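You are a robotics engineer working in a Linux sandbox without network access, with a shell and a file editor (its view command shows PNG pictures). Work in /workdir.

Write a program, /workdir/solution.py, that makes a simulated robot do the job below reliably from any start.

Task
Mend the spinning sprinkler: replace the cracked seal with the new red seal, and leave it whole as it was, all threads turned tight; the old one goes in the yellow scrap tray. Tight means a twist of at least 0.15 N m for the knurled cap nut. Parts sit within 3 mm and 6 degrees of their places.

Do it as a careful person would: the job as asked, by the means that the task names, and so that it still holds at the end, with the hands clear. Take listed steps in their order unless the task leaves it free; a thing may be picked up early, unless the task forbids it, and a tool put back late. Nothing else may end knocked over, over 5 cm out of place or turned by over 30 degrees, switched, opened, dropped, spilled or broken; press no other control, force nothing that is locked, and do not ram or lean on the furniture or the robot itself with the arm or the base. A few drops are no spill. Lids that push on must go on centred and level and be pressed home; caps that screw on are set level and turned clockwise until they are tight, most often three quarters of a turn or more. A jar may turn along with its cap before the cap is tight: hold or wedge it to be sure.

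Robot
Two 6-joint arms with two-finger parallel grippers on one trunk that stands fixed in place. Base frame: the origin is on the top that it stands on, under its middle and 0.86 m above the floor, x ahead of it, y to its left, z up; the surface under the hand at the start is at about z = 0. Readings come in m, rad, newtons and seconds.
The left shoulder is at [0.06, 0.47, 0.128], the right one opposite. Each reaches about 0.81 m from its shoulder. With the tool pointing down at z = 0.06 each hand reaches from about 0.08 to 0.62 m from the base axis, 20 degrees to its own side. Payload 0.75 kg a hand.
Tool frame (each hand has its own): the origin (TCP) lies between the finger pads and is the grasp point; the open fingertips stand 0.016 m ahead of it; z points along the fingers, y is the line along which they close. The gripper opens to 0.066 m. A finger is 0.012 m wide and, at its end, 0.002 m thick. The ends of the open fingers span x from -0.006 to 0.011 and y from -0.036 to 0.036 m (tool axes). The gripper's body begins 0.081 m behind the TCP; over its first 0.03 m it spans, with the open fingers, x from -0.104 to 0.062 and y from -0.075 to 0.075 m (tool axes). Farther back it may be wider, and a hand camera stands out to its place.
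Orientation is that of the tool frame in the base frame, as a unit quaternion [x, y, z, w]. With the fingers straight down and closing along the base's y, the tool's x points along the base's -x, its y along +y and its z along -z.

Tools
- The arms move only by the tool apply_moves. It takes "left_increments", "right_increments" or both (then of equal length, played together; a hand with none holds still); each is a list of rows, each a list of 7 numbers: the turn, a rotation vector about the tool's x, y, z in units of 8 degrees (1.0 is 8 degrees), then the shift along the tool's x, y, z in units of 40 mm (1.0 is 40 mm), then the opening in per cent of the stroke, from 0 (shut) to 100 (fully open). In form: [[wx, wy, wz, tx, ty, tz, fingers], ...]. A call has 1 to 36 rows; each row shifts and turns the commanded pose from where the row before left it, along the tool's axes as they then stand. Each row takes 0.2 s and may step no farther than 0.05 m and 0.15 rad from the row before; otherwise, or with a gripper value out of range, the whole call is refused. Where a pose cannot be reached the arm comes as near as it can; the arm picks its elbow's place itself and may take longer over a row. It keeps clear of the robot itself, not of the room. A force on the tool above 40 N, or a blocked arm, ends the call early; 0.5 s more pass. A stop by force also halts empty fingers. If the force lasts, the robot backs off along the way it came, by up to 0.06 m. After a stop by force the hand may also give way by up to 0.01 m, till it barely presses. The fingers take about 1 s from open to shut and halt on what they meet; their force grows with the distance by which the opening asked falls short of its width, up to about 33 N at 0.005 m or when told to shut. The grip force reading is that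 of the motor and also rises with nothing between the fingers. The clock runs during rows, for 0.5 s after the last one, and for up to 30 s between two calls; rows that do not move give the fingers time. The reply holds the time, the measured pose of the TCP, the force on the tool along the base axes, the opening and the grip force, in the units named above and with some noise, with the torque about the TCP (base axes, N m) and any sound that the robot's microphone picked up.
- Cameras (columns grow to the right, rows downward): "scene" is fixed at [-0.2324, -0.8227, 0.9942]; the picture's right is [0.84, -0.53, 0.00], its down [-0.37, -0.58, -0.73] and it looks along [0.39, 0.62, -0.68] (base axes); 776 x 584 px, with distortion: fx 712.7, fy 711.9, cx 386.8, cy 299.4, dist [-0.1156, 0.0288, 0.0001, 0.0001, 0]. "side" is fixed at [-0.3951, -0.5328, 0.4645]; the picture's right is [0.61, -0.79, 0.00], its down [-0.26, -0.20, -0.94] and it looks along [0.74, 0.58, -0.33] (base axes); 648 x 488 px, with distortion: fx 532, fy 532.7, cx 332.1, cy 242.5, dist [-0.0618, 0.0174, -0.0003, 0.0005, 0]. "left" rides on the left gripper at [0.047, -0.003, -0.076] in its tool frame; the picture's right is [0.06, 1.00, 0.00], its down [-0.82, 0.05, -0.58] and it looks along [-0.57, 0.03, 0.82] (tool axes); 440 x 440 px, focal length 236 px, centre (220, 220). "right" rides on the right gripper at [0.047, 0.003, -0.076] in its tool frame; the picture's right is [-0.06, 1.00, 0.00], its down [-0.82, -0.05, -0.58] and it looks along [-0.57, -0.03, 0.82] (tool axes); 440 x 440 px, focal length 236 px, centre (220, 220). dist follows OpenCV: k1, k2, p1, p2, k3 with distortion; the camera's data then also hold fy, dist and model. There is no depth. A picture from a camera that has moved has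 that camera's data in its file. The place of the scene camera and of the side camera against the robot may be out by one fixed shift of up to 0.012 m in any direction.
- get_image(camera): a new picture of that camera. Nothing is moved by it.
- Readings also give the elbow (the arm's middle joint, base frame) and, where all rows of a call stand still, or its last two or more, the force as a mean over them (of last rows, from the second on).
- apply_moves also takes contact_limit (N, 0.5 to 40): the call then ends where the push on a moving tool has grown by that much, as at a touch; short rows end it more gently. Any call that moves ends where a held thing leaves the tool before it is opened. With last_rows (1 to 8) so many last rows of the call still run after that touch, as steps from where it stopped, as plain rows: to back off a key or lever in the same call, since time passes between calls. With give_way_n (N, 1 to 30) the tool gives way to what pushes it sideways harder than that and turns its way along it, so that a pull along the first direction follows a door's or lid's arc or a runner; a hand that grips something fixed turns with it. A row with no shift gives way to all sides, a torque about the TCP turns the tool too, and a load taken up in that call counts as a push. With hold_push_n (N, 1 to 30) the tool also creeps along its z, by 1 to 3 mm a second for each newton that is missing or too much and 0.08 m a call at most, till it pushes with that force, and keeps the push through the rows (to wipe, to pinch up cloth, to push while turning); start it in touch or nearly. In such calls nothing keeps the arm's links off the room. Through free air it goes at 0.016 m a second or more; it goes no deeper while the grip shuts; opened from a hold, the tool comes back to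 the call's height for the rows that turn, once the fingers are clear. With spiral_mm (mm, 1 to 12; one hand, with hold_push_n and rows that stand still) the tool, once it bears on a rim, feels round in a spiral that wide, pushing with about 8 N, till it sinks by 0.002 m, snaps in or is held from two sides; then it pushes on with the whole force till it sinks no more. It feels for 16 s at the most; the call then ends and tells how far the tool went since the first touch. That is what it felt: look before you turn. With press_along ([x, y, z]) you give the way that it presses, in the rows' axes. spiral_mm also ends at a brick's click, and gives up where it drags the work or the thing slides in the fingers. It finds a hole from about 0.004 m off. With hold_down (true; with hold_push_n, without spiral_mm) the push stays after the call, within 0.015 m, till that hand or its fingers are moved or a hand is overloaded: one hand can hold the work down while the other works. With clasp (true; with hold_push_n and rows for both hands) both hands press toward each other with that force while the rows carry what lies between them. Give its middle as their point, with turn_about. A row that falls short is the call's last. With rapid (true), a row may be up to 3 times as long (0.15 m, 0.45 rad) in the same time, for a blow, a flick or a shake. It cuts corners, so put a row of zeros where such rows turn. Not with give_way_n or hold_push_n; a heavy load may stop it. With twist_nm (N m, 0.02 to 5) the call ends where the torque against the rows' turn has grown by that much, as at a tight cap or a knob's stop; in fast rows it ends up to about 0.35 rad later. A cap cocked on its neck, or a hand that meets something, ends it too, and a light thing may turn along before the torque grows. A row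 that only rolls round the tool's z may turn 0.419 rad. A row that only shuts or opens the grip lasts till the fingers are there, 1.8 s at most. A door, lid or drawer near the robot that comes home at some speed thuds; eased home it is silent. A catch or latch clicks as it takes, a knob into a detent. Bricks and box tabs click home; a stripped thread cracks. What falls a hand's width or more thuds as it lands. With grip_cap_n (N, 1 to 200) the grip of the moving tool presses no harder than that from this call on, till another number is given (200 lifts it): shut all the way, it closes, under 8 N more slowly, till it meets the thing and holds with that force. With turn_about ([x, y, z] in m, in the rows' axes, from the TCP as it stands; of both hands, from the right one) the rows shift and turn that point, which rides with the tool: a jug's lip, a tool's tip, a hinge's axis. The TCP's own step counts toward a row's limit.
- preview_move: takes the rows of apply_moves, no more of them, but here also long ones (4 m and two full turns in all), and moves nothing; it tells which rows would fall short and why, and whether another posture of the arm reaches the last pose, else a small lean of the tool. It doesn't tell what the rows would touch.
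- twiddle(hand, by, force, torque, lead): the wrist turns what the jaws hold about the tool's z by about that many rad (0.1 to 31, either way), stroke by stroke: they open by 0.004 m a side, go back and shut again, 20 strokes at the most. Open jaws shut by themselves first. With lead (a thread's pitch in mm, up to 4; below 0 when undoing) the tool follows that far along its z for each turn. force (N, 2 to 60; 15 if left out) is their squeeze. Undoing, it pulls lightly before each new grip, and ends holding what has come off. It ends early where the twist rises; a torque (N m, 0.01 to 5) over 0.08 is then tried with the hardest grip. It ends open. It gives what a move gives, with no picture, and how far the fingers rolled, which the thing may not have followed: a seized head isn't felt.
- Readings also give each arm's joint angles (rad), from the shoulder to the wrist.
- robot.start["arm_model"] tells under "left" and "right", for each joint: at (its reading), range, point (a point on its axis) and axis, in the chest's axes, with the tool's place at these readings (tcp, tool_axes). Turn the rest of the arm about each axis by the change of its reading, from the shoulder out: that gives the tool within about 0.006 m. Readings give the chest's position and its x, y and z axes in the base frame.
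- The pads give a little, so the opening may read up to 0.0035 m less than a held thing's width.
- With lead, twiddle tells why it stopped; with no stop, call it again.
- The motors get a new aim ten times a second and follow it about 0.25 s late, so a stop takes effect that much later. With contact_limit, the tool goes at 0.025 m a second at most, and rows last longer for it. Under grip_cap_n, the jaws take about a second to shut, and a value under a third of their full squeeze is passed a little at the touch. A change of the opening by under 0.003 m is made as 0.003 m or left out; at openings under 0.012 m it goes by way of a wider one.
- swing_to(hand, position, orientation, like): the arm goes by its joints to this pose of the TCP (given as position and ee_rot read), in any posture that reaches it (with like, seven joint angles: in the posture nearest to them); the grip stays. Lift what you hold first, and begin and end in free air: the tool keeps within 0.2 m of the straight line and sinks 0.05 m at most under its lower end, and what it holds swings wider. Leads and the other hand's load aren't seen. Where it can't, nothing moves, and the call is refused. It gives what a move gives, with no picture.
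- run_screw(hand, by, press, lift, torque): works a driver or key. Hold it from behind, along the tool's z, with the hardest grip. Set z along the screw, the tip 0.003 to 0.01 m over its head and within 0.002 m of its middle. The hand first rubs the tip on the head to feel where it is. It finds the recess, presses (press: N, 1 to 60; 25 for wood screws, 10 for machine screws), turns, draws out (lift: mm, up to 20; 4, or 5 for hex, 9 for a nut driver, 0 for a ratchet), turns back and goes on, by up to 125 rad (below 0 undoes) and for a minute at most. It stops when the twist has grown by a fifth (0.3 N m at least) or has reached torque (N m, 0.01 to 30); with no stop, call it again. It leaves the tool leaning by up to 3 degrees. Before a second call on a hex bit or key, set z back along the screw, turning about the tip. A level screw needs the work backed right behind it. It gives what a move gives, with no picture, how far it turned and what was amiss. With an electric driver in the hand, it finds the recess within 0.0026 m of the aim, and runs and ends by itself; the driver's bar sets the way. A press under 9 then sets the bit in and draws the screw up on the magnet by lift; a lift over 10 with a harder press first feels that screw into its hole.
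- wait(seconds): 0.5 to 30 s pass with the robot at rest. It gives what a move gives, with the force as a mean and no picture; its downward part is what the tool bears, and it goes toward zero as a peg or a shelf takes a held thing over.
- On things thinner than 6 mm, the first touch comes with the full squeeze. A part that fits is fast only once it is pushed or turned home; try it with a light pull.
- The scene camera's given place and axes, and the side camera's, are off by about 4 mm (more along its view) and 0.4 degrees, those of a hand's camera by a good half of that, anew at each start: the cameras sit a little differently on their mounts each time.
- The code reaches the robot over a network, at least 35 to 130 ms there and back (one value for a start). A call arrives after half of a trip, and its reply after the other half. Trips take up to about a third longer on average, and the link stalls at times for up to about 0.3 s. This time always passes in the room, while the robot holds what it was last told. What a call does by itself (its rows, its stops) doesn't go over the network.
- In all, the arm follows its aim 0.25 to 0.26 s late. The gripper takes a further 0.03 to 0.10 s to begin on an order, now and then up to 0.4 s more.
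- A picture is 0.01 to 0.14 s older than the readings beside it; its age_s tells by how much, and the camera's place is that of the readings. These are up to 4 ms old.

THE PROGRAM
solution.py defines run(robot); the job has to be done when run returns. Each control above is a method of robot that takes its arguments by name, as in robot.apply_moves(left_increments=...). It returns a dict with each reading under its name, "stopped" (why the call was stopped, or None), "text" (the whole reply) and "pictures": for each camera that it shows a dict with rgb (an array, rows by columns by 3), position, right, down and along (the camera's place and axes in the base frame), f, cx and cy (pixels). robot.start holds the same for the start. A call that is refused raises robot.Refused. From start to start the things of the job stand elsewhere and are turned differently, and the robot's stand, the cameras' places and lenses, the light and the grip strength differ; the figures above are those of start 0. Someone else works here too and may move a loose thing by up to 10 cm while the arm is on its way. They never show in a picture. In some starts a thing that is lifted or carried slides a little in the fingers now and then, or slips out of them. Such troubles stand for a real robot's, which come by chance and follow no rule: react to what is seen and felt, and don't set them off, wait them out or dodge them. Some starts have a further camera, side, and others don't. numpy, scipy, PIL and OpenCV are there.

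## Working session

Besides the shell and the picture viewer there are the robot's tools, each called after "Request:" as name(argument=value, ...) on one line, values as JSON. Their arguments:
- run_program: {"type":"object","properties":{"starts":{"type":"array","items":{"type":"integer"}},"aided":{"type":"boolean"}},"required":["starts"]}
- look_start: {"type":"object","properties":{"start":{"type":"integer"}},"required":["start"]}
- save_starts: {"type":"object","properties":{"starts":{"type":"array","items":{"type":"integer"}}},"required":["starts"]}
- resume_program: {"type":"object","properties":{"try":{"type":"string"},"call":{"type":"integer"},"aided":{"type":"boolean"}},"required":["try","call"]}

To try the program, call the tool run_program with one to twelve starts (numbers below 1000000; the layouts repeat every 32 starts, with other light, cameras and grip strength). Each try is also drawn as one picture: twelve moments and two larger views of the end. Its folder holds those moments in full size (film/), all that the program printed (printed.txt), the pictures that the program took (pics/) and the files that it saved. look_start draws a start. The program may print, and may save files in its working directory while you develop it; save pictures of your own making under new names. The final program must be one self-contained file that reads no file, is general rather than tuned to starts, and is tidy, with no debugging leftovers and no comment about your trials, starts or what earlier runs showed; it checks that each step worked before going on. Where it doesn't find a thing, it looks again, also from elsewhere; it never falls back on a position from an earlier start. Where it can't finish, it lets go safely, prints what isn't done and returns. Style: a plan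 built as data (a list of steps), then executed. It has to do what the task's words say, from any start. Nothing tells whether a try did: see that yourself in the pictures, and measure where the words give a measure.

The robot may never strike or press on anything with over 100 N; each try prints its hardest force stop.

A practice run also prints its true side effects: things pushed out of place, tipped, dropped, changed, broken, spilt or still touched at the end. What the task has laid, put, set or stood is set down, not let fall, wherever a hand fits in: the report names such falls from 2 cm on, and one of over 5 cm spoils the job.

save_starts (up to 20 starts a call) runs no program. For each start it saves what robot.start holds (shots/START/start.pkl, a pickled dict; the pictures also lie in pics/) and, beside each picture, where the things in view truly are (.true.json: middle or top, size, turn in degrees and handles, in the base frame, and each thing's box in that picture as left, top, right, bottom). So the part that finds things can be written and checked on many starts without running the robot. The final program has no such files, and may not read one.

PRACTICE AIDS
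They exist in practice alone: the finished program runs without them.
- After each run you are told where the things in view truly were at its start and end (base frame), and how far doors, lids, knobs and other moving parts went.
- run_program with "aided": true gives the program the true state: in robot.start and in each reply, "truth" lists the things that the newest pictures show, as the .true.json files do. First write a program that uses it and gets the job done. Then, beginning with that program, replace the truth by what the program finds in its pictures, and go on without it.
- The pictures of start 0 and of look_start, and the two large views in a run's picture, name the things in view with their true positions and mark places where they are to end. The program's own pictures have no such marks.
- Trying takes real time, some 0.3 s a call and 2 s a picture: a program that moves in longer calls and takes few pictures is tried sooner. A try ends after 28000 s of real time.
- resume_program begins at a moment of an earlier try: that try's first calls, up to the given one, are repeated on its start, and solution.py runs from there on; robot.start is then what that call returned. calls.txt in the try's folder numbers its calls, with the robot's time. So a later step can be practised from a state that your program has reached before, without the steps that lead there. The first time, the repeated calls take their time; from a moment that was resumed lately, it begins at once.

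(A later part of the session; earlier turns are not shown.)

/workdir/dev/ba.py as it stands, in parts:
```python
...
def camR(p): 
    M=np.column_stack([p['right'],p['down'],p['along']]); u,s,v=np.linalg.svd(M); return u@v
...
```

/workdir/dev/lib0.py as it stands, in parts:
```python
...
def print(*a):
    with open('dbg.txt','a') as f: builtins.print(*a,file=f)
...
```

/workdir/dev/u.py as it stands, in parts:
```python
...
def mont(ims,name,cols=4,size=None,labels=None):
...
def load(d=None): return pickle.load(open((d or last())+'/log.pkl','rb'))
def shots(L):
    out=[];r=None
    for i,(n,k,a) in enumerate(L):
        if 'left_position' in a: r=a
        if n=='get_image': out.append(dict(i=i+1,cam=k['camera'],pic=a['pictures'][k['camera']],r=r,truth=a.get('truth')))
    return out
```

```bash
cd /workdir && cat dev/ba.py dev/fing.py dev/col.py tab.py dev/e.py; ls shots/0 shots/0/pics; cat shots/0/pics/*scene.true.json
```

```text
import numpy as np, cv2
from scipy.spatial.transform import Rotation as Rot
from scipy.optimize import least_squares
def camR(p): 
    M=np.column_stack([p['right'],p['down'],p['along']]); u,s,v=np.linalg.svd(M); return u@v
def proj(P,c,R,f=236.4,c0=219.5):
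    q=(np.atleast_2d(P)-c)@R
    return q[:,:2]/q[:,2:]*f+c0
def ray(uv,R,f=236.4,c0=219.5):
    uv=np.atleast_2d(uv); return np.column_stack([(uv-c0)/f,np.ones(len(uv))])@R.T
def onz(uv,c,R,z=0,**k):
    d=ray(uv,R,**k); return c+d*((z-c[2])/d[:,2])[:,None]
def ortho(img,c,R,x0,y0,n,res):
    g=np.mgrid[0:n,0:n]; P=np.stack([x0+g[1].ravel()*res,y0+g[0].ravel()*res,np.zeros(n*n)],1)
    q=(P-c)@R; uv=(q[:,:2]/np.maximum(q[:,2:],1e-3)*236.4+219.5).astype(np.float32).reshape(n,n,2)
    return cv2.remap(img,uv[...,0],uv[...,1],cv2.INTER_LINEAR)
def table_ba(pics,c0=219.5,verbose=True):
    sift=cv2.SIFT_create(contrastThreshold=0.01)
    C=[np.array(p['position']) for p in pics]; Rs=[camR(p) for p in pics]
    K=[]
    for p,c,R in zip(pics,C,Rs):
        g=cv2.cvtColor(p['rgb'],cv2.COLOR_RGB2GRAY)
        res=0.001;n=800;x0=c[0]-.4;y0=c[1]-.4
        o=ortho(g,c,R,x0,y0,n,res); m=cv2.erode(ortho(np.full_like(g,255),c,R,x0,y0,n,res),np.ones((15,15),np.uint8))
        k,d=sift.detectAndCompute(cv2.GaussianBlur(o,(0,0),0.7),m)
        P=np.array([[x0+(q.pt[0]-.25)*res,y0+(q.pt[1]-.25)*res,0] for q in k])
        K.append((P,proj(P,c,R),d))
    M=[]
    bf=cv2.BFMatcher()
    for i in range(len(pics)):
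        for j in range(i):
            ms=[a for a,b in bf.knnMatch(K[i][2],K[j][2],k=2) if a.distance<.75*b.distance]
            a=np.array([m.queryIdx for m in ms],int);b=np.array([m.trainIdx for m in ms],int)
            ok=(np.linalg.norm(K[i][0][a]-K[j][0][b],axis=1)<.08)&(np.linalg.norm(K[i][1][a]-K[j][1][b],axis=1)>.0)
            a,b=a[ok],b[ok]
            if len(a)<15: continue
            H,inl=cv2.findHomography(K[i][1][a],K[j][1][b],cv2.RANSAC,1.0)
            if H is None or inl.sum()<15: continue
            inl=inl.ravel()>0
            M.append((i,j,K[i][1][a[inl]],K[j][1][b[inl]]))
    return C,Rs,M
def solve(C,Rs,M,c0=219.5,f=236.4,keep=None):
    n=len(C)
    if keep:
        M=[(i,j,a[k],b[k]) for i,j,a,b in M for k in [keep(i,a)&keep(j,b)] if k.sum()>5]
    def un(x):
        x=x.reshape(n,6); return [C[i]+x[i,:3] for i in range(n)],[Rot.from_rotvec(x[i,3:]).as_matrix()@Rs[i] for i in range(n)]
    def res(x):
        c,R=un(x);o=[]
        for i,j,a,b in M: o.append((proj(onz(a,c[i],R[i],c0=c0,f=f),c[j],R[j],c0=c0,f=f)-b).ravel())
        o.append((x.reshape(n,6)*[10,10,10,1,1,1]).ravel())
        return np.concatenate(o)
    s=least_squares(res,np.zeros(6*n),loss='soft_l1',f_scale=.4,x_scale=[.01,.01,.01,.05,.05,.05]*n,max_nfev=40)
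    print('cost',s.cost,np.median(abs(s.fun)),len(s.fun))
    return un(s.x)
import sys;sys.path.insert(0,'dev')
from u import *
from kin import *
from ba import *
np.set_printoptions(suppress=True,linewidth=160,precision=2)
D=[]
CAM={}
for h,sg in (('left',1),('right',-1)):
    M=np.array([[.0599*sg,.9982,0],[-.8165,.049*sg,-.5752],[-.5742,.0345*sg,.818]]).T;u,_,v=np.linalg.svd(M)
    CAM[h]=(np.array([.047,-.0028*sg,-.0755]),u@v)
    for s in range(32):
        S=pickle.load(open(f'shots/{s}/start.pkl','rb'));D.append((s*2+(h=='right'),h,S['pictures'][h]['rgb'],S[h+'_width']))
for run,s in (('007_start0',0),('009_start3',3)):
    T=[]
    for x in shots(load('runs/'+run)):
        h=x['cam']
        if h in CAM:
            if x['r'][h+'_grip_force']<5 and x['r'][h+'_width']>.01: D.append((s*2+(h=='right'),h,x['pic']['rgb'],x['r'][h+'_width']))
            if h=='right':
                R=camR(x['pic'])@CAM[h][1].T;T.append(R.T@(x['pic']['position']-x['r'][h+'_position']))
    print(np.mean(T,0)*1e3,np.std(T,0)*1e3)
D=[(k,h,cv2.GaussianBlur(np.sqrt(im.astype(np.float32)),(0,0),.8),w) for k,h,im,w in D]
# polyline: outer-front far, tip front, tip back, inner-back far  (x, y beyond half width, z)
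m0=np.array([[20,12,-15],[6,1,16],[-4,1,16],[-8,4,-35.]])
def pts(m,w):
    out=[];tan=[]
    for sg in (1,-1):
        Q=(m*1e-3+[0,w/2,0])*[1,sg,1]
        for i,t in ((0,np.linspace(.25,.92,14)),(1,np.linspace(.3,.7,3)),(2,np.linspace(.06,1,20))):
            out.append(Q[i]+t[:,None]*(Q[i+1]-Q[i]));tan.append(np.tile(Q[i+1]-Q[i],(len(t),1)))
    return np.vstack(out),np.vstack(tan)
def prof(im,uv,n,reach):
    s=np.arange(-reach-1,reach+1.01,.5);g=(uv[:,None]+s[None,:,None]*n[:,None]).astype(np.float32)
    v=cv2.remap(im,g[...,0],g[...,1],cv2.INTER_LINEAR,borderMode=cv2.BORDER_REPLICATE)
    return s[2:-2],np.maximum((v[:,4:]-v[:,:-4]).sum(2),-.5*(v[:,4:]-v[:,:-4]).sum(2))
# first guess from the mean picture
c,R=CAM['right']
def back(uv,y):
    d=ray(np.array(uv,float),R)[0];return (c+d*((y-c[1])/d[1]))
g=lambda u,v,y:(back(((u-880)/2,v/2),-(.033+y*1e-3))*[1,-1,1]-[0,.033,0])*1e3
m0=np.array([g(1000,399,14),g(1158,349,1),g(1165,385,1),g(1083,680,4)]);print(m0)
def dist(PT,c,R,uv):
    a=proj(PT[0],c,R);t=proj(PT[0]+PT[1]*.01,c,R)-a;t/=np.linalg.norm(t,axis=1)[:,None];d=uv-a
    return d[:,0]*t[:,1]-d[:,1]*t[:,0]
m=m0.copy();dl=np.zeros((64,3))
for it,reach in enumerate((16,6,3,2)):
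    obs=[]
    for k,h,im,w in D:
        c,R=CAM[h];P,T=pts(m,w);uv=proj(P,c+dl[k]*1e-3,R);t=proj(P+T*.01,c+dl[k]*1e-3,R)-uv;n=t[:,::-1]*[1,-1];n/=np.linalg.norm(n,axis=1)[:,None];n[:37]*=-1
        s,p=prof(im,uv,n,reach);j=p[:,1:-1].argmax(1)+1;a,b,e=[p[np.arange(len(p)),j+i] for i in (-1,0,1)]
        o=s[j]+np.clip(.25*(a-e)/np.minimum(a-2*b+e,-1e-6),-.5,.5)
        obs.append((k,h,w,uv+o[:,None]*n,n,np.clip(b/4,0,1)))
    def res(x):
        m=x[:12].reshape(4,3);dl=x[12:].reshape(64,3)
        return np.concatenate([dist(PW[w],CAM[h][0]+dl[k]*1e-3,CAM[h][1],uv)*wt for PW in [{w:pts(m,w) for w in set(o[2] for o in obs)}] for k,h,w,uv,n,wt in obs]+[dl.ravel()*.03,dl.mean(0)*3,(m-m0).ravel()*np.array([.1,.1,50,.1,.1,.1,.1,.1,.1,.1,.1,50])*(1 if it else 10)])
    s=least_squares(res,np.r_[m.ravel(),dl.ravel()],loss='cauchy',f_scale=1.5 if it==0 else .4,max_nfev=15);m=s.x[:12].reshape(4,3);dl=s.x[12:].reshape(64,3)
    print(np.percentile(abs(s.fun),[50,75,90]))
print(m,dl.mean(0),dl.std(0),abs(dl).max(0),dl[0::2].mean(0),dl[1::2].mean(0),dl[1],dl[7])
np.save('dev/dl.npy',dl)

out=[]
for k,h,im,w in D[:3]+D[64:65]+D[-3:]+D[40:41]:
    v=cv2.resize(np.clip(im*20,0,255).astype(np.uint8),None,fx=2,fy=2)
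    for a,b in proj(pts(m,w)[0],CAM[h][0]+dl[k]*1e-3,CAM[h][1]): cv2.circle(v,(int(a*2+1),int(b*2+1)),1,(255,0,0),-1)
    out.append(v[280:720,100:780])
mont(out[2:],'v.png',3)
import sys;sys.path.insert(0,'dev')
from u import *
from ba import *
np.set_printoptions(suppress=True,linewidth=160,precision=2)
def pj(p,P):
    q=(P-p['position'])@camR(p);x=q[:,:2]/q[:,2:];r=(x**2).sum(1)[:,None];k=p['dist']
    return x*(1+k[0]*r+k[1]*r*r)*[p['f'],p['fy']]+[p['cx'],p['cy']]
C={k:[] for k in ('foot','red','tray','nut','table','dish')}
rng=np.random.default_rng(0)
for s in range(32):
    S=pickle.load(open(f'shots/{s}/start.pkl','rb'))
    for c in ('scene','side','left','right'):
        p=S['pictures'][c];im=cv2.GaussianBlur(p['rgb'].astype(np.float32),(0,0),.7)
        T={t['name']:t for t in json.load(open(f'shots/{s}/pics/000_{c}.true.json'))['things'] if 'box' in t}
        for n,k,f,fr in (('sprinkler foot','foot',[-1,1,0],.25),('red seal','red',[1,-1,0],.3),('yellow scrap tray','tray',[.5,.5,-1],.3),('knurled cap nut','nut',[0,1,-1],.6)):
            if n in T:
                b=T[n]['box'];x=im[b[1]:b[3],b[0]:b[2]].reshape(-1,3)
                if len(x)<30 or min(b)<2 or (c in('left','right') and max(b)>437): continue
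                v=x@f/(x.sum(1)+20);C[k].append(np.median(x[np.argsort(-v)[:int(len(x)*fr)]],0))
        if c in('left','right') and not any(t['box'][1]<170 for t in T.values()): C['table']+=list(im[:160,100:340].reshape(-1,3)[::20])
for k,v in C.items():
    if not v: continue
    v=np.array(v);S=v.sum(1)+20;print(k,len(v))
    for n,f in (('g-r',[-1,1,0]),('g-b',[0,1,-1]),('r-b',[1,0,-1])): print('   ',n,np.percentile(v@f/S,[0.5,5,25,50,75,95,99.5]))
    print('    sum',np.percentile(S,[.5,5,50,95,99.5]))
import json,pickle,numpy as np
for s in range(32):
    d=pickle.load(open(f'shots/{s}/start.pkl','rb'))
    T={}
    for c in d['pictures']:
        for t in json.load(open(f'shots/{s}/pics/000_{c}.true.json'))['things']:
            if 'centre' in t: T[t['name']]=t
    g=lambda n:(str(T[n]['centre'][:2])+' %d'%T[n]['yaw']) if n in T else '-'
    print(s,len(d['pictures']),'nut',g('knurled cap nut'),'rot',T['sprinkler rotor']['yaw'],'red',g('red seal'),'tray',g('yellow scrap tray'),'leaf',g('sprinkler leaflet'),[n for n in T if n not in ('sprinkler foot','red seal','sprinkler rotor','knurled cap nut','cracked seal','yellow scrap tray','spares dish','sprinkler leaflet')], T['sprinkler rotor']['size'])
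def roll(A,to,dz=0,speed=.35,**k):
    d=to-A.q()[5];n=int(np.ceil(abs(d)/speed))
    return A.rb.apply_moves(**{A.h+'_increments':[[0,0,float(np.degrees(d/n)/8),0,0,dz/n/.04,A.g]]*n},**k)
def run(robot):
    rb=Rec(robot);out=[]
    A=Arm(rb,'right',rb.start['arm_model']);B=Arm(rb,'left',rb.start['arm_model'])
    def look(tag,*n):
        r=rb.get_image(camera='right');print(tag,rb.n,brief(rb.last,'right')[1:8],[t[1:5] for t in tr(r,*n)])
    try:
      if rb.start['time_s']<1:
        B.move(np.array([.3,.12,.25]),down(-np.pi/2)@rotv([0,-.5,0]))
        A.move(np.array([.3,-.08,.27]),down(np.pi/2))
        for g in (100,40,0):
            A.grip(g);rb.get_image(camera='left');rb.get_image(camera='right')
        A.grip(60);A.move(np.array([.3,-.05,.27]),down(0));rb.get_image(camera='left')
        B.move(np.array([.25,.25,.25]),down(-1))
        R=down(1.2)
        for mode in range(6):
            A.move(np.array([.22,-.04,.25]),R);A.move(np.array([.22,-.04,.24]),R)
            for i in range(24):
                p=A.pose()[0];q=A.q()
                n=[1,4,1,1,1,1][mode];d=[.002,.002,.0005,.00002,.002,0][mode]
                k=dict(contact_limit=39) if mode==4 else {}
                r=rb.apply_moves(right_increments=[[0,0,(.5*(-1)**i if mode==5 else 0),0,0,d/n/.04,60]]*n,**k)
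                out.append(np.r_[mode,A.pose()[0]-p,A.q()-q])
        np.save('id2.npy',np.array(out))
      else:
        A.g=0
        E=rotv(np.radians([-2.35,1,0]))
        c=np.array([.217,-.0425,0]);R=E.T@down(1.2)
        A.go(c+[0,0,.178],R,tol=.001,step=.008);look('hover','nut')
        for z in (.174,.171,.169,.167,.165):
            A.move(c+[0,0,z],R,rest=0);look('z%g'%z,'nut')
        roll(A,2.8,dz=.001);look('turn','nut','foot')
        for i in range(9):
            A.grip(60);roll(A,-2.8)
            p,R=A.pose();yaw=np.arctan2(-R[0,1],R[1,1])
            A.go(c+[0,0,.162-.0013*i],E.T@down(yaw),tol=.0015,n=3)
            A.grip(0)
            r=roll(A,2.8,dz=.0015,twist_nm=.2,speed=.25);look('turn','nut','foot','rotor')
    finally: rb.save()
shots/0:
pics
start.pkl

shots/0/pics:
000_left.json
000_left.png
000_left.true.json
000_right.json
000_right.png
000_right.true.json
000_scene.json
000_scene.png
000_scene.true.json
000_side.json
000_side.png
000_side.true.json
{"time_s": 0.0, "things": [{"name": "sprinkler foot", "centre": [0.227, -0.047, 0.073], "size": [0.144, 0.155, 0.146], "yaw": -63.0, "tilt": 0, "foot_top_z": [0.0, 0.146], "box": [330, 320, 402, 386]}, {"name": "red seal", "centre": [0.211, 0.13, 0.011], "size": [0.029, 0.028, 0.014], "yaw": -109.0, "tilt": 0, "foot_top_z": [0.004, 0.018], "box": [310, 292, 324, 306]}, {"name": "sprinkler rotor", "centre": [0.214, -0.052, 0.125], "size": [0.187, 0.191, 0.083], "yaw": -63.0, "tilt": 0, "foot_top_z": [0.084, 0.167], "box": [317, 260, 428, 347]}, {"name": "knurled cap nut", "centre": [0.222, -0.05, 0.149], "size": [0.028, 0.027, 0.026], "yaw": -63.0, "tilt": 0, "foot_top_z": [0.136, 0.162], "box": [359, 290, 375, 310]}, {"name": "cracked seal", "centre": [0.222, -0.05, 0.077], "size": [0.029, 0.028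, 0.014], "yaw": -63.0, "tilt": 0, "foot_top_z": [0.07, 0.084], "box": [360, 325, 376, 336]}, {"name": "yellow scrap tray", "top": [0.262, -0.247, 0.004], "size": [0.1, 0.1], "yaw": -47.0}, {"name": "yellow scrap tray", "centre": [0.262, -0.247, 0.014], "size": [0.11, 0.11, 0.028], "yaw": -47.0, "tilt": 0, "foot_top_z": [0.0, 0.028], "box": [412, 403, 485, 449]}, {"name": "spares dish", "centre": [0.211, 0.13, 0.004], "size": [0.085, 0.085, 0.008], "yaw": -109.0, "tilt": 0, "foot_top_z": [0.0, 0.008], "box": [294, 284, 342, 320]}, {"name": "sprinkler leaflet", "centre": [0.606, -0.229, 0.133], "size": [0.42, 0.193, 0.265], "yaw": -105.0, "tilt": 0, "foot_top_z": [0.0, 0.265], "box": [497, 155, 718, 431]}]}
```

View /workdir/start0/pics/000_scene.png

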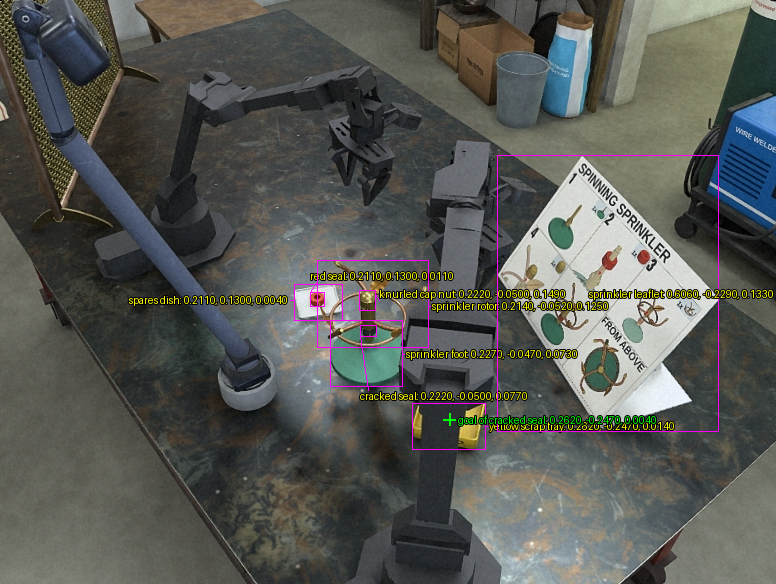

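```bash
cd /workdir && cat > /tmp/a.py <<'E'
import sys;sys.path.insert(0,'dev')
from u import *
L=load('runs/007_start0');S=shots(L)
print([(s['i'],s['cam']) for s in S])
S=[s for s in S if s['cam']=='right']
mont([s['pic']['rgb'] for s in S[:30]],'v.png',6,(330,330),[s['i'] for s in S])
L=pickle.load(open('runs/003_start0/log.pkl','rb'))
print(L[0].keys(), L[0]['im'].keys())
mont([l['im']['pictures']['right']['rgb'] for l in L],'v2.png',6,(330,330),list(range(len(L))))
E
python3 /tmp/a.py
```

```text
[(4, 'right'), (6, 'right'), (8, 'right'), (10, 'right'), (15, 'right'), (20, 'right'), (22, 'right'), (24, 'right'), (26, 'right'), (28, 'right'), (30, 'right'), (32, 'right'), (34, 'right'), (36, 'right'), (38, 'right'), (40, 'right'), (42, 'right'), (44, 'right'), (46, 'right'), (48, 'right'), (52, 'right'), (54, 'right'), (58, 'right'), (60, 'right'), (62, 'right'), (64, 'right'), (66, 'right'), (68, 'right'), (70, 'right'), (72, 'right'), (73, 'side')]
dict_keys(['r', 'im']) dict_keys(['stopped', 'text', 'taken', 'truth', 'pictures'])
```

View /workdir/v.png

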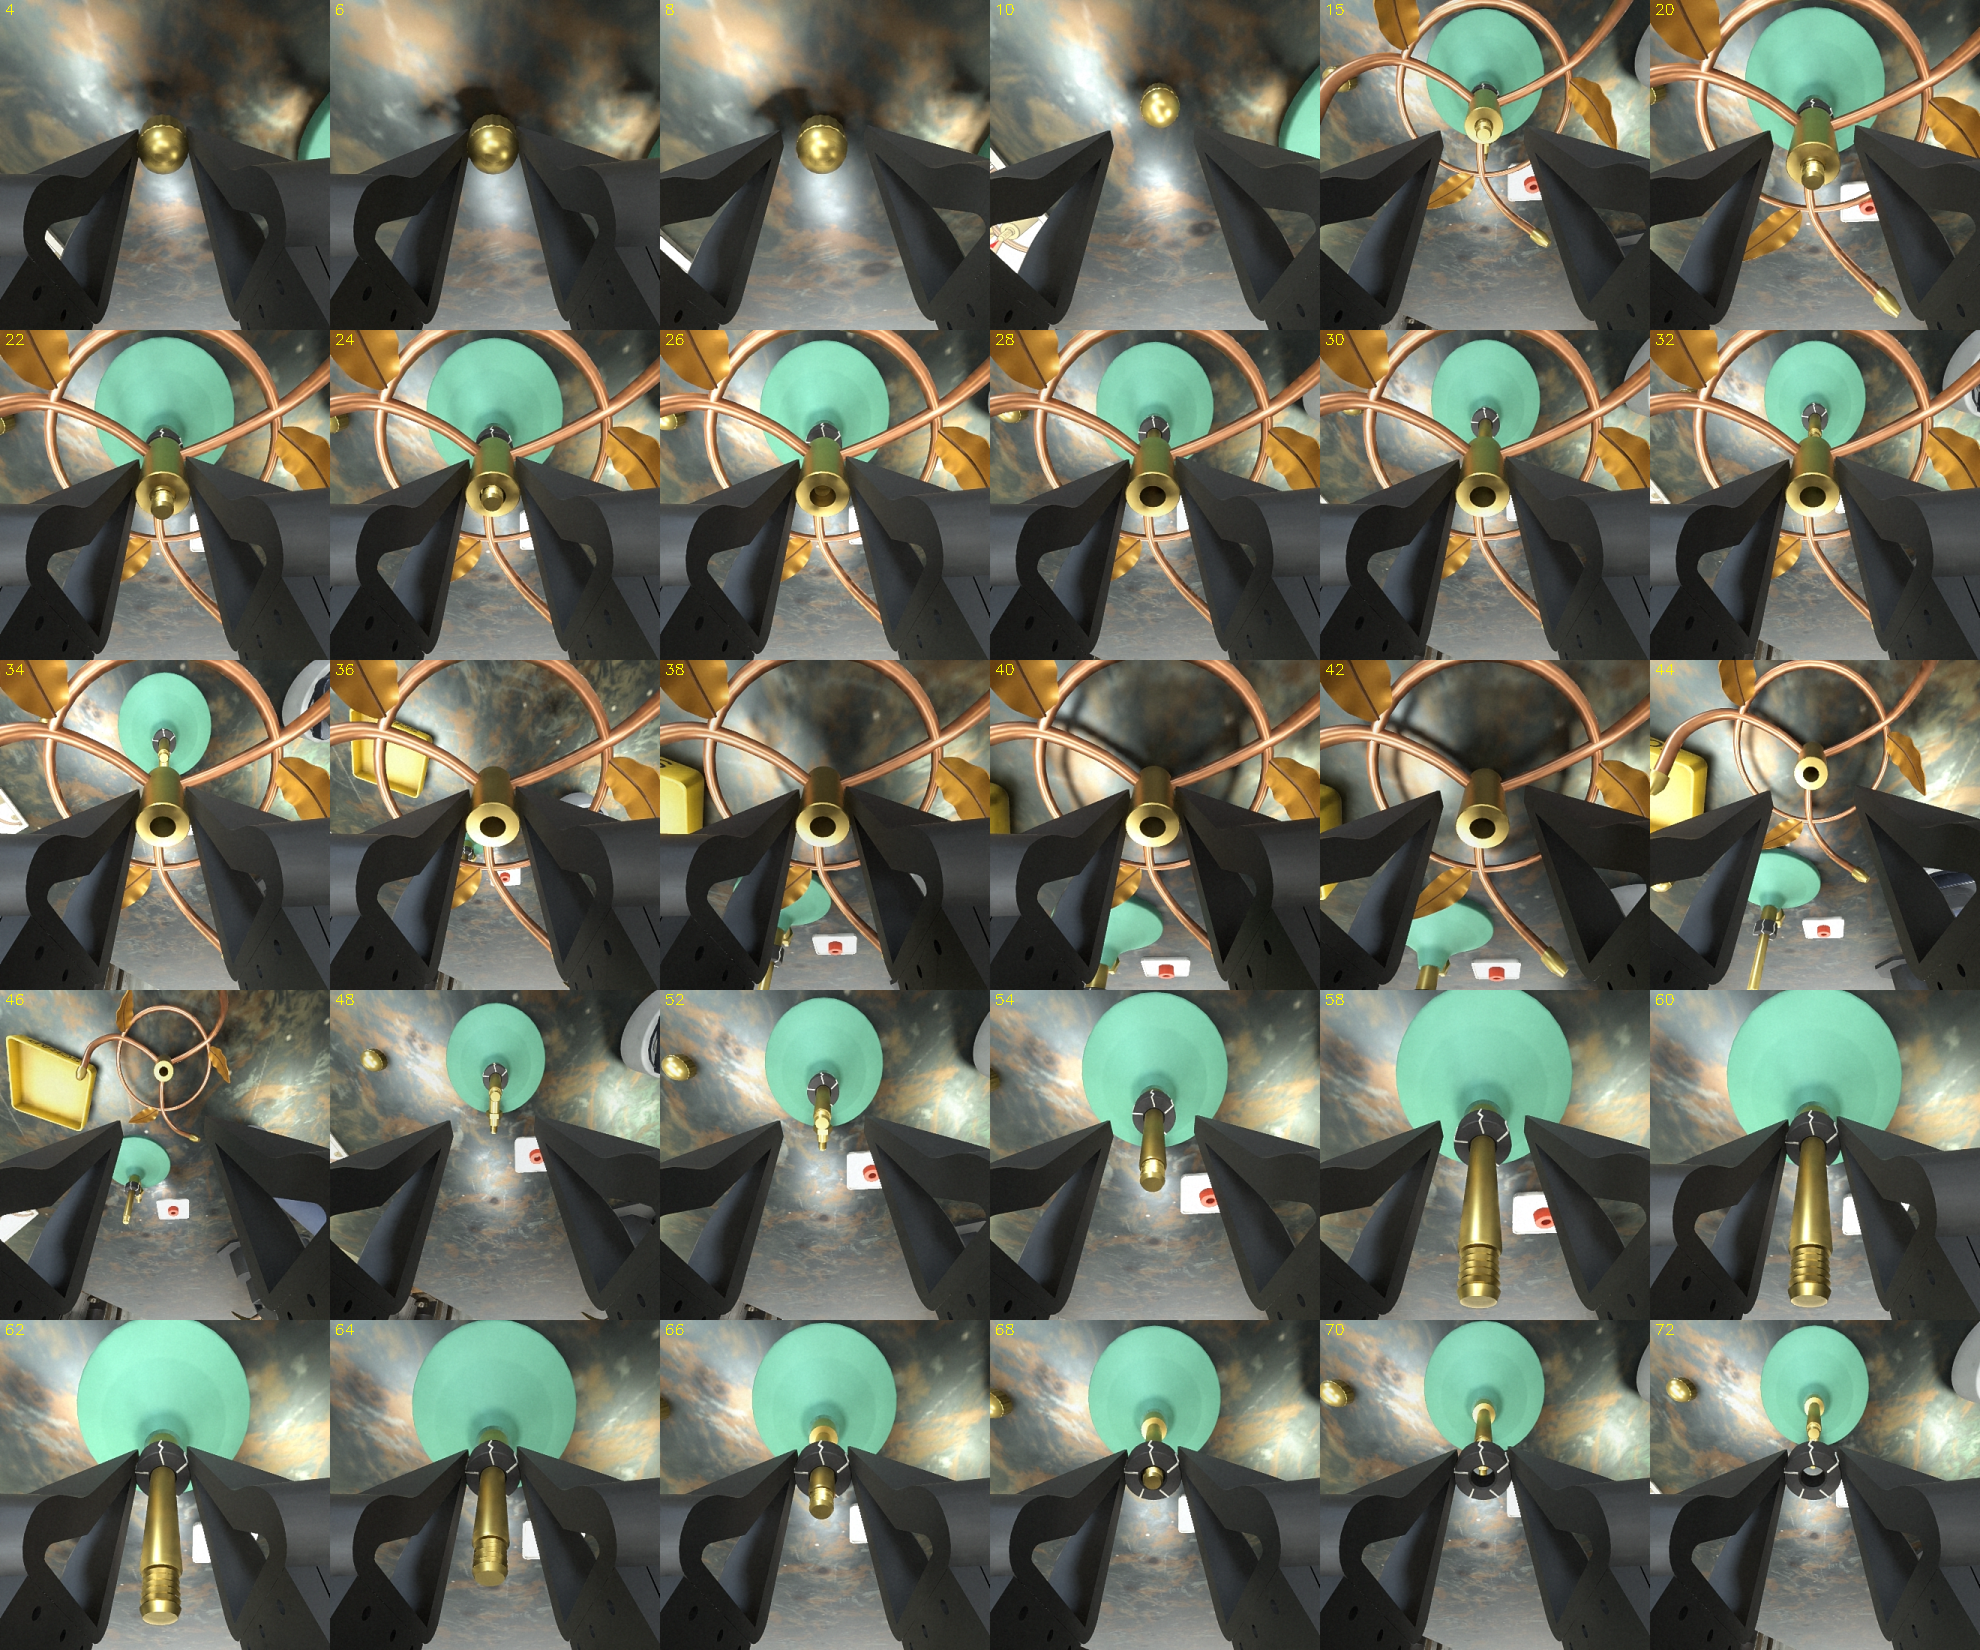

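View /workdir/v2.png

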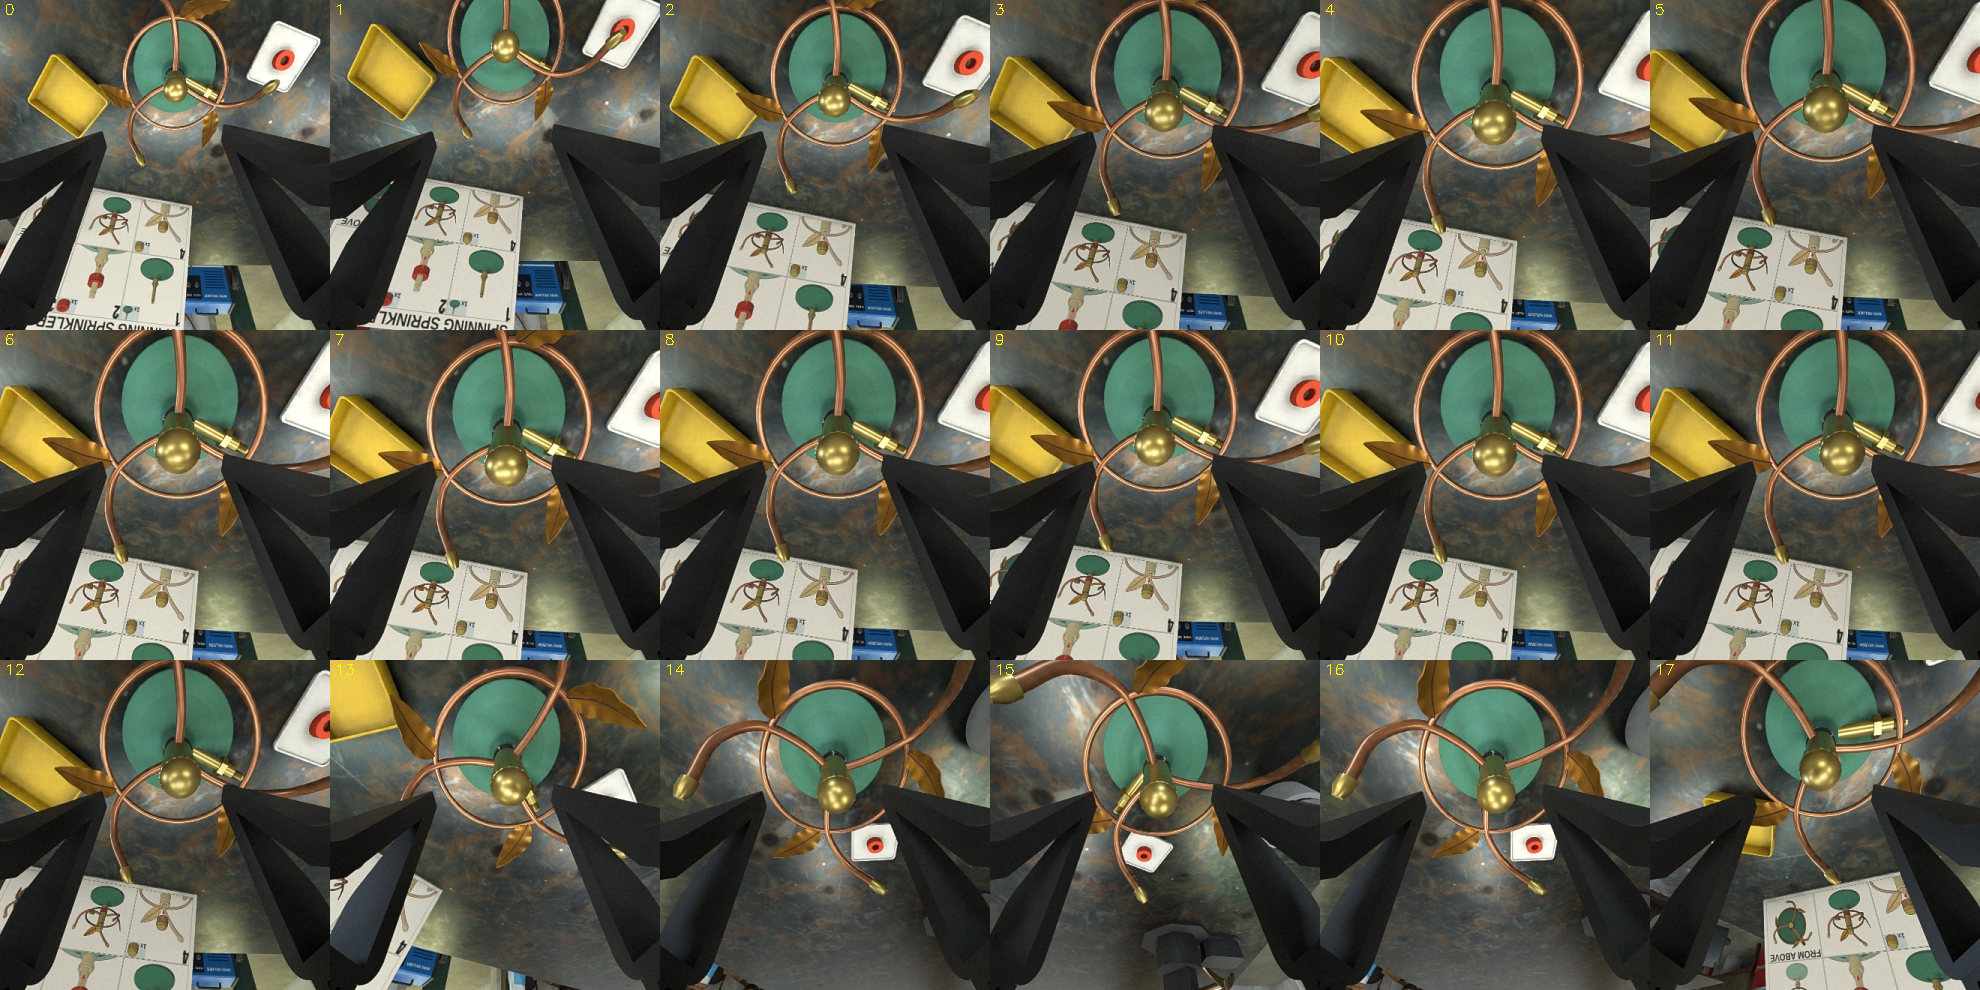

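```bash
cd /workdir && cat > dev/lay.py <<'E'
import sys;sys.path.insert(0,'/workdir/dev')
from u import *
def truth(s):
    T={}
    for f in glob.glob(f'/workdir/shots/{s}/pics/*.true.json'):
        for t in json.load(open(f))['things']:
            if 'centre' in t: T[t['name']]=t
    return T
K=280
def px(p): return (int(165-p[1]*K),int(200-p[0]*K))
def draw(s):
    T=truth(s);im=np.full((330,330,3),40,np.uint8)
    for n,t in T.items():
        c=t['centre']
        if n in('yellow scrap tray','spares dish','sprinkler leaflet'):
            a=np.radians(t['yaw']);R=np.array([[np.cos(a),-np.sin(a)],[np.sin(a),np.cos(a)]])
            P=[px(c[:2]+R@(np.array(t['size'][:2])*k/2)) for k in ([1,1],[1,-1],[-1,-1],[-1,1])]
            cv2.polylines(im,[np.array(P)],True,(255,255,0) if 'tray' in n else (255,255,255))
        if 'nut' in n: cv2.circle(im,px(c),int(.072*K),(0,200,100),-1);cv2.circle(im,px(c),int(.115*K),(200,120,60))
        if 'red' in n: cv2.circle(im,px(c),4,(255,0,0),-1)
    cv2.circle(im,px([0,0]),int(.05*K),(100,100,255))
    for y in (.47,-.47): cv2.circle(im,px([.06,y]),int(.1*K),(150,150,150));cv2.circle(im,px([.06,y]),int(.54*K),(80,80,80))
    return im
if __name__=='__main__': mont([draw(s) for s in range(32)],'/workdir/v.png',7,(280,280),list(range(32)))
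E
python3 dev/lay.py
```

```text
(no output)
```

View /workdir/v.png

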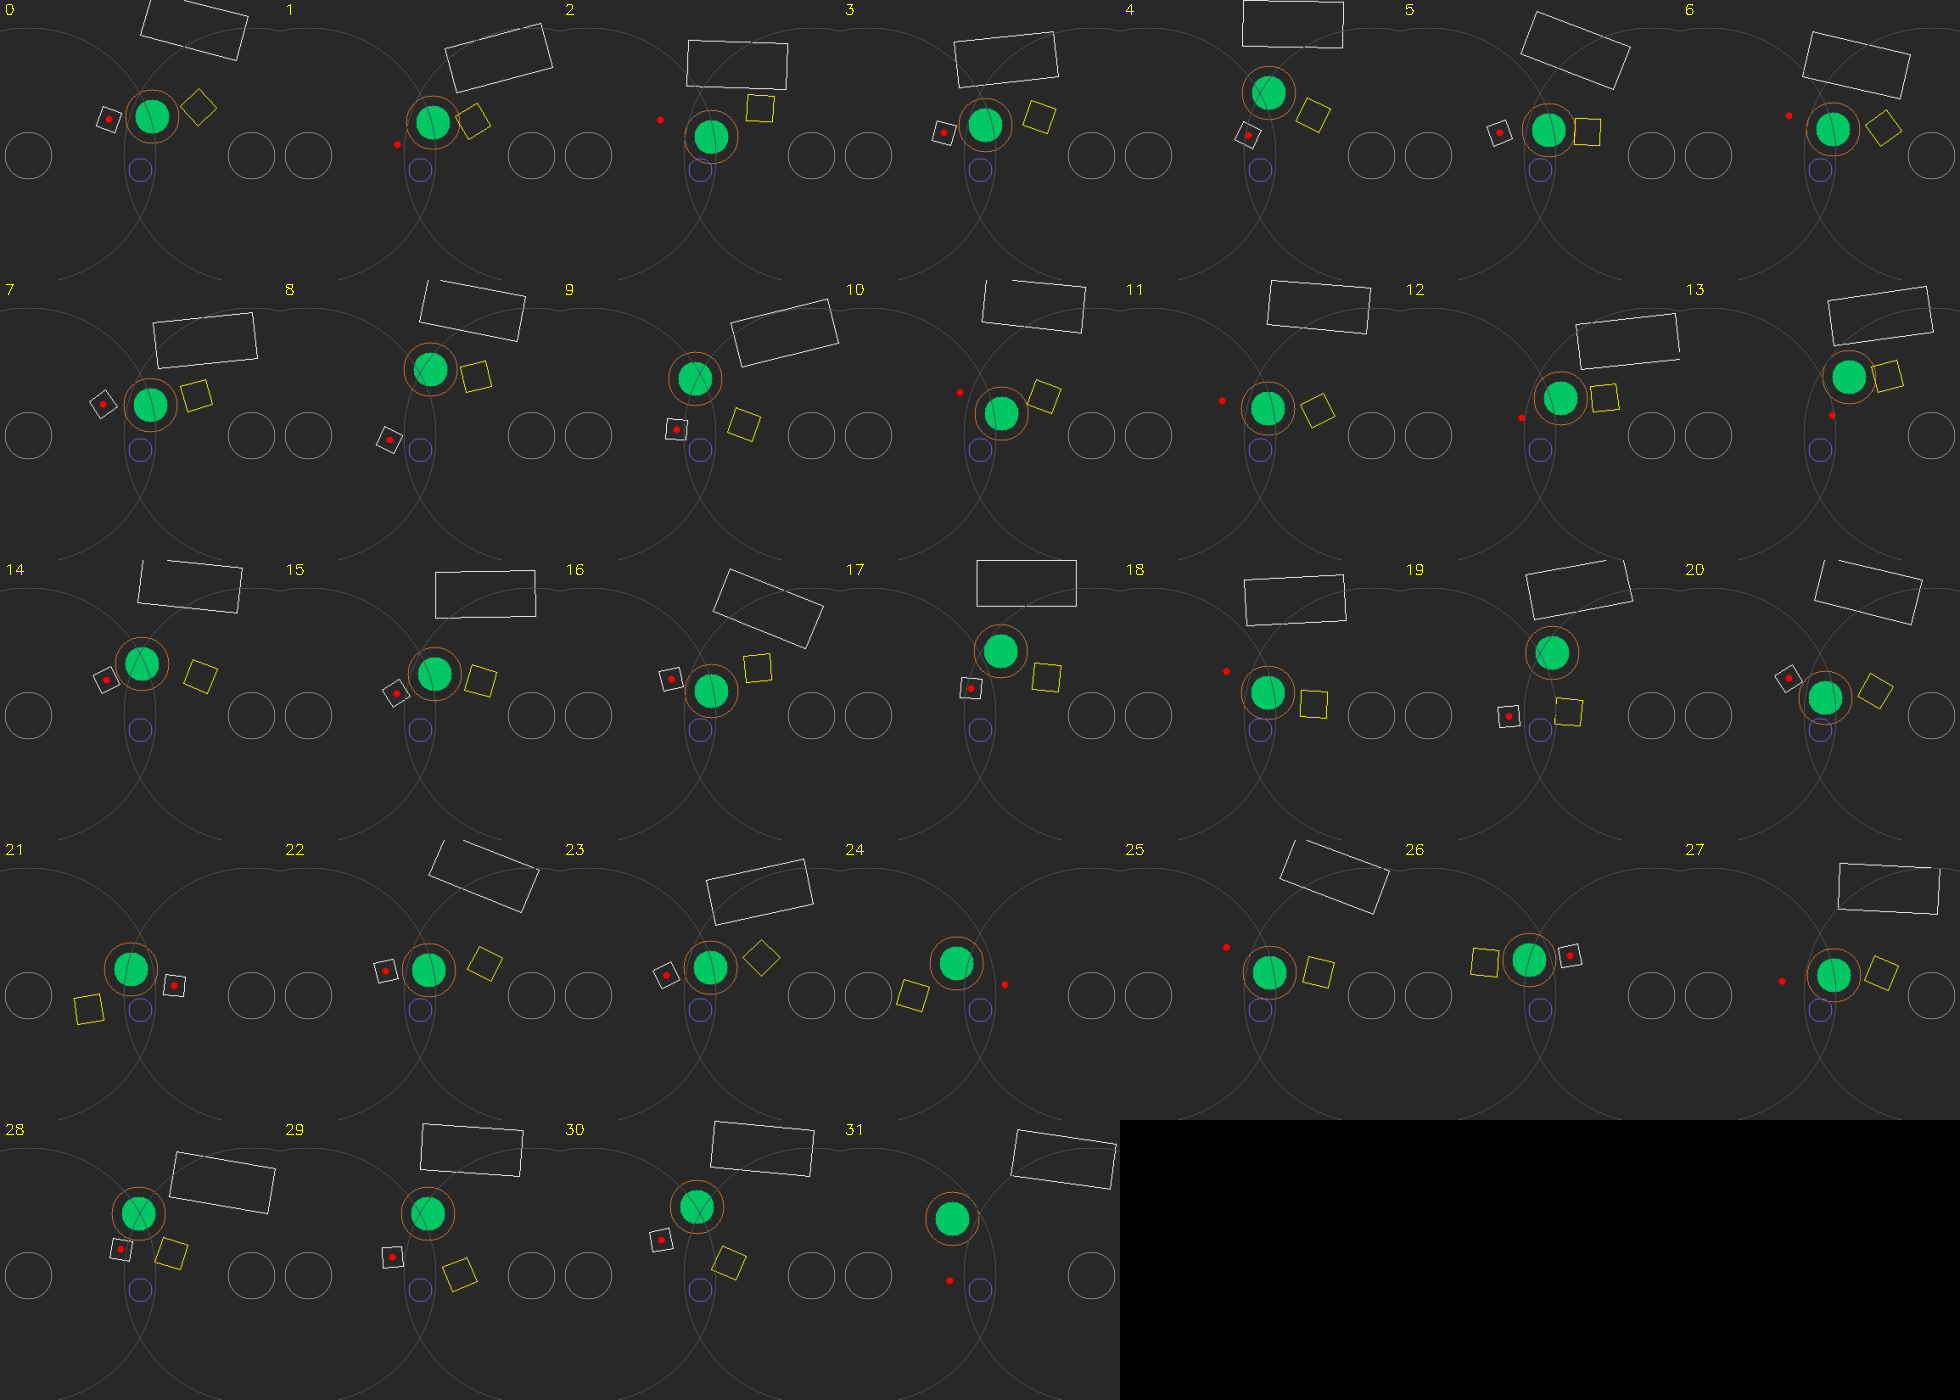

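```bash
cd /workdir && cat > /tmp/a.py <<'E'
import sys;sys.path.insert(0,'dev')
from u import *
from ba import camR
def pj(p,P):
    q=(P-p['position'])@camR(p);x=q[:,:2]/np.maximum(q[:,2:],1e-3);r=np.minimum((x**2).sum(1)[:,None],1);k=p['dist']
    return x*(1+k[0]*r+k[1]*r*r)*[p['f'],p['fy']]+[p['cx'],p['cy']]
o=[]
for s in range(32):
    S=pickle.load(open(f'shots/{s}/start.pkl','rb'));p=S['pictures']['scene']
    g=np.mgrid[0:240,0:240];P=np.stack([.65-g[0].ravel()*.005,.6-g[1].ravel()*.005,0*g[0].ravel()],1)
    uv=pj(p,P).astype(np.float32).reshape(240,240,2);im=cv2.remap(p['rgb'],uv[...,0],uv[...,1],1)
    im=(255*(im/255)**.7).astype(np.uint8)
    for x in (0,-.2): im[int((.65-x)/.005),::4]=(255,0,255)
    o.append(im)
mont(o,'v.png',8,None,list(range(32)))
E
python3 /tmp/a.py
```

```text
(no output)
```

View /workdir/v.png

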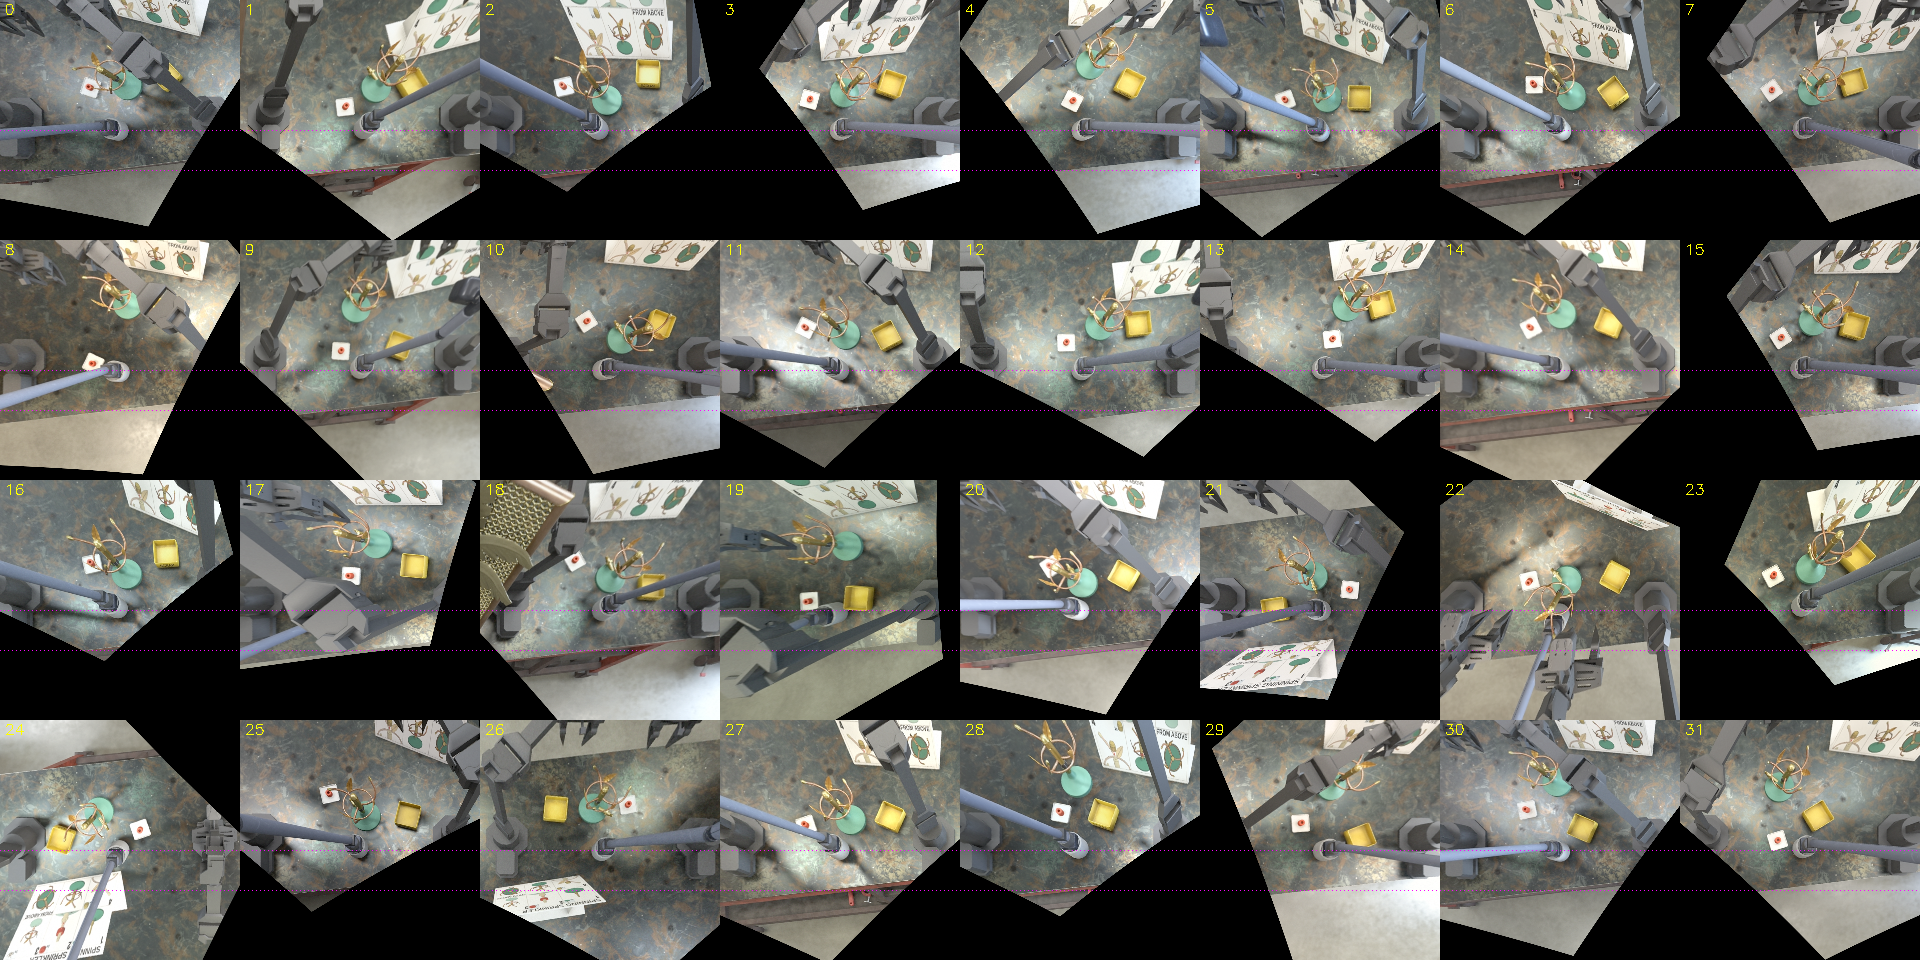

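```bash
cd /workdir && cat > /tmp/a.py <<'E'
import sys;sys.path.insert(0,'dev')
from u import *
S={s['i']:s['pic']['rgb'] for s in shots(load('runs/007_start0'))}
o=[]
for i,y in ((34,85),(72,85),(20,125),(8,110)):
    o.append(S[i][y:y+170,150:290])
def t(im,w,lo,hi):
    f=im.astype(float);v=f@w/(f.sum(2)+20);return np.clip((v-lo)/(hi-lo)*255,0,255).astype(np.uint8)
o+=[t(i,[.5,.5,-1],-.05,.3) for i in o[:4]]
mont(o,'v.png',4,(420,510))
E
python3 /tmp/a.py
```

```text
(no output)
```

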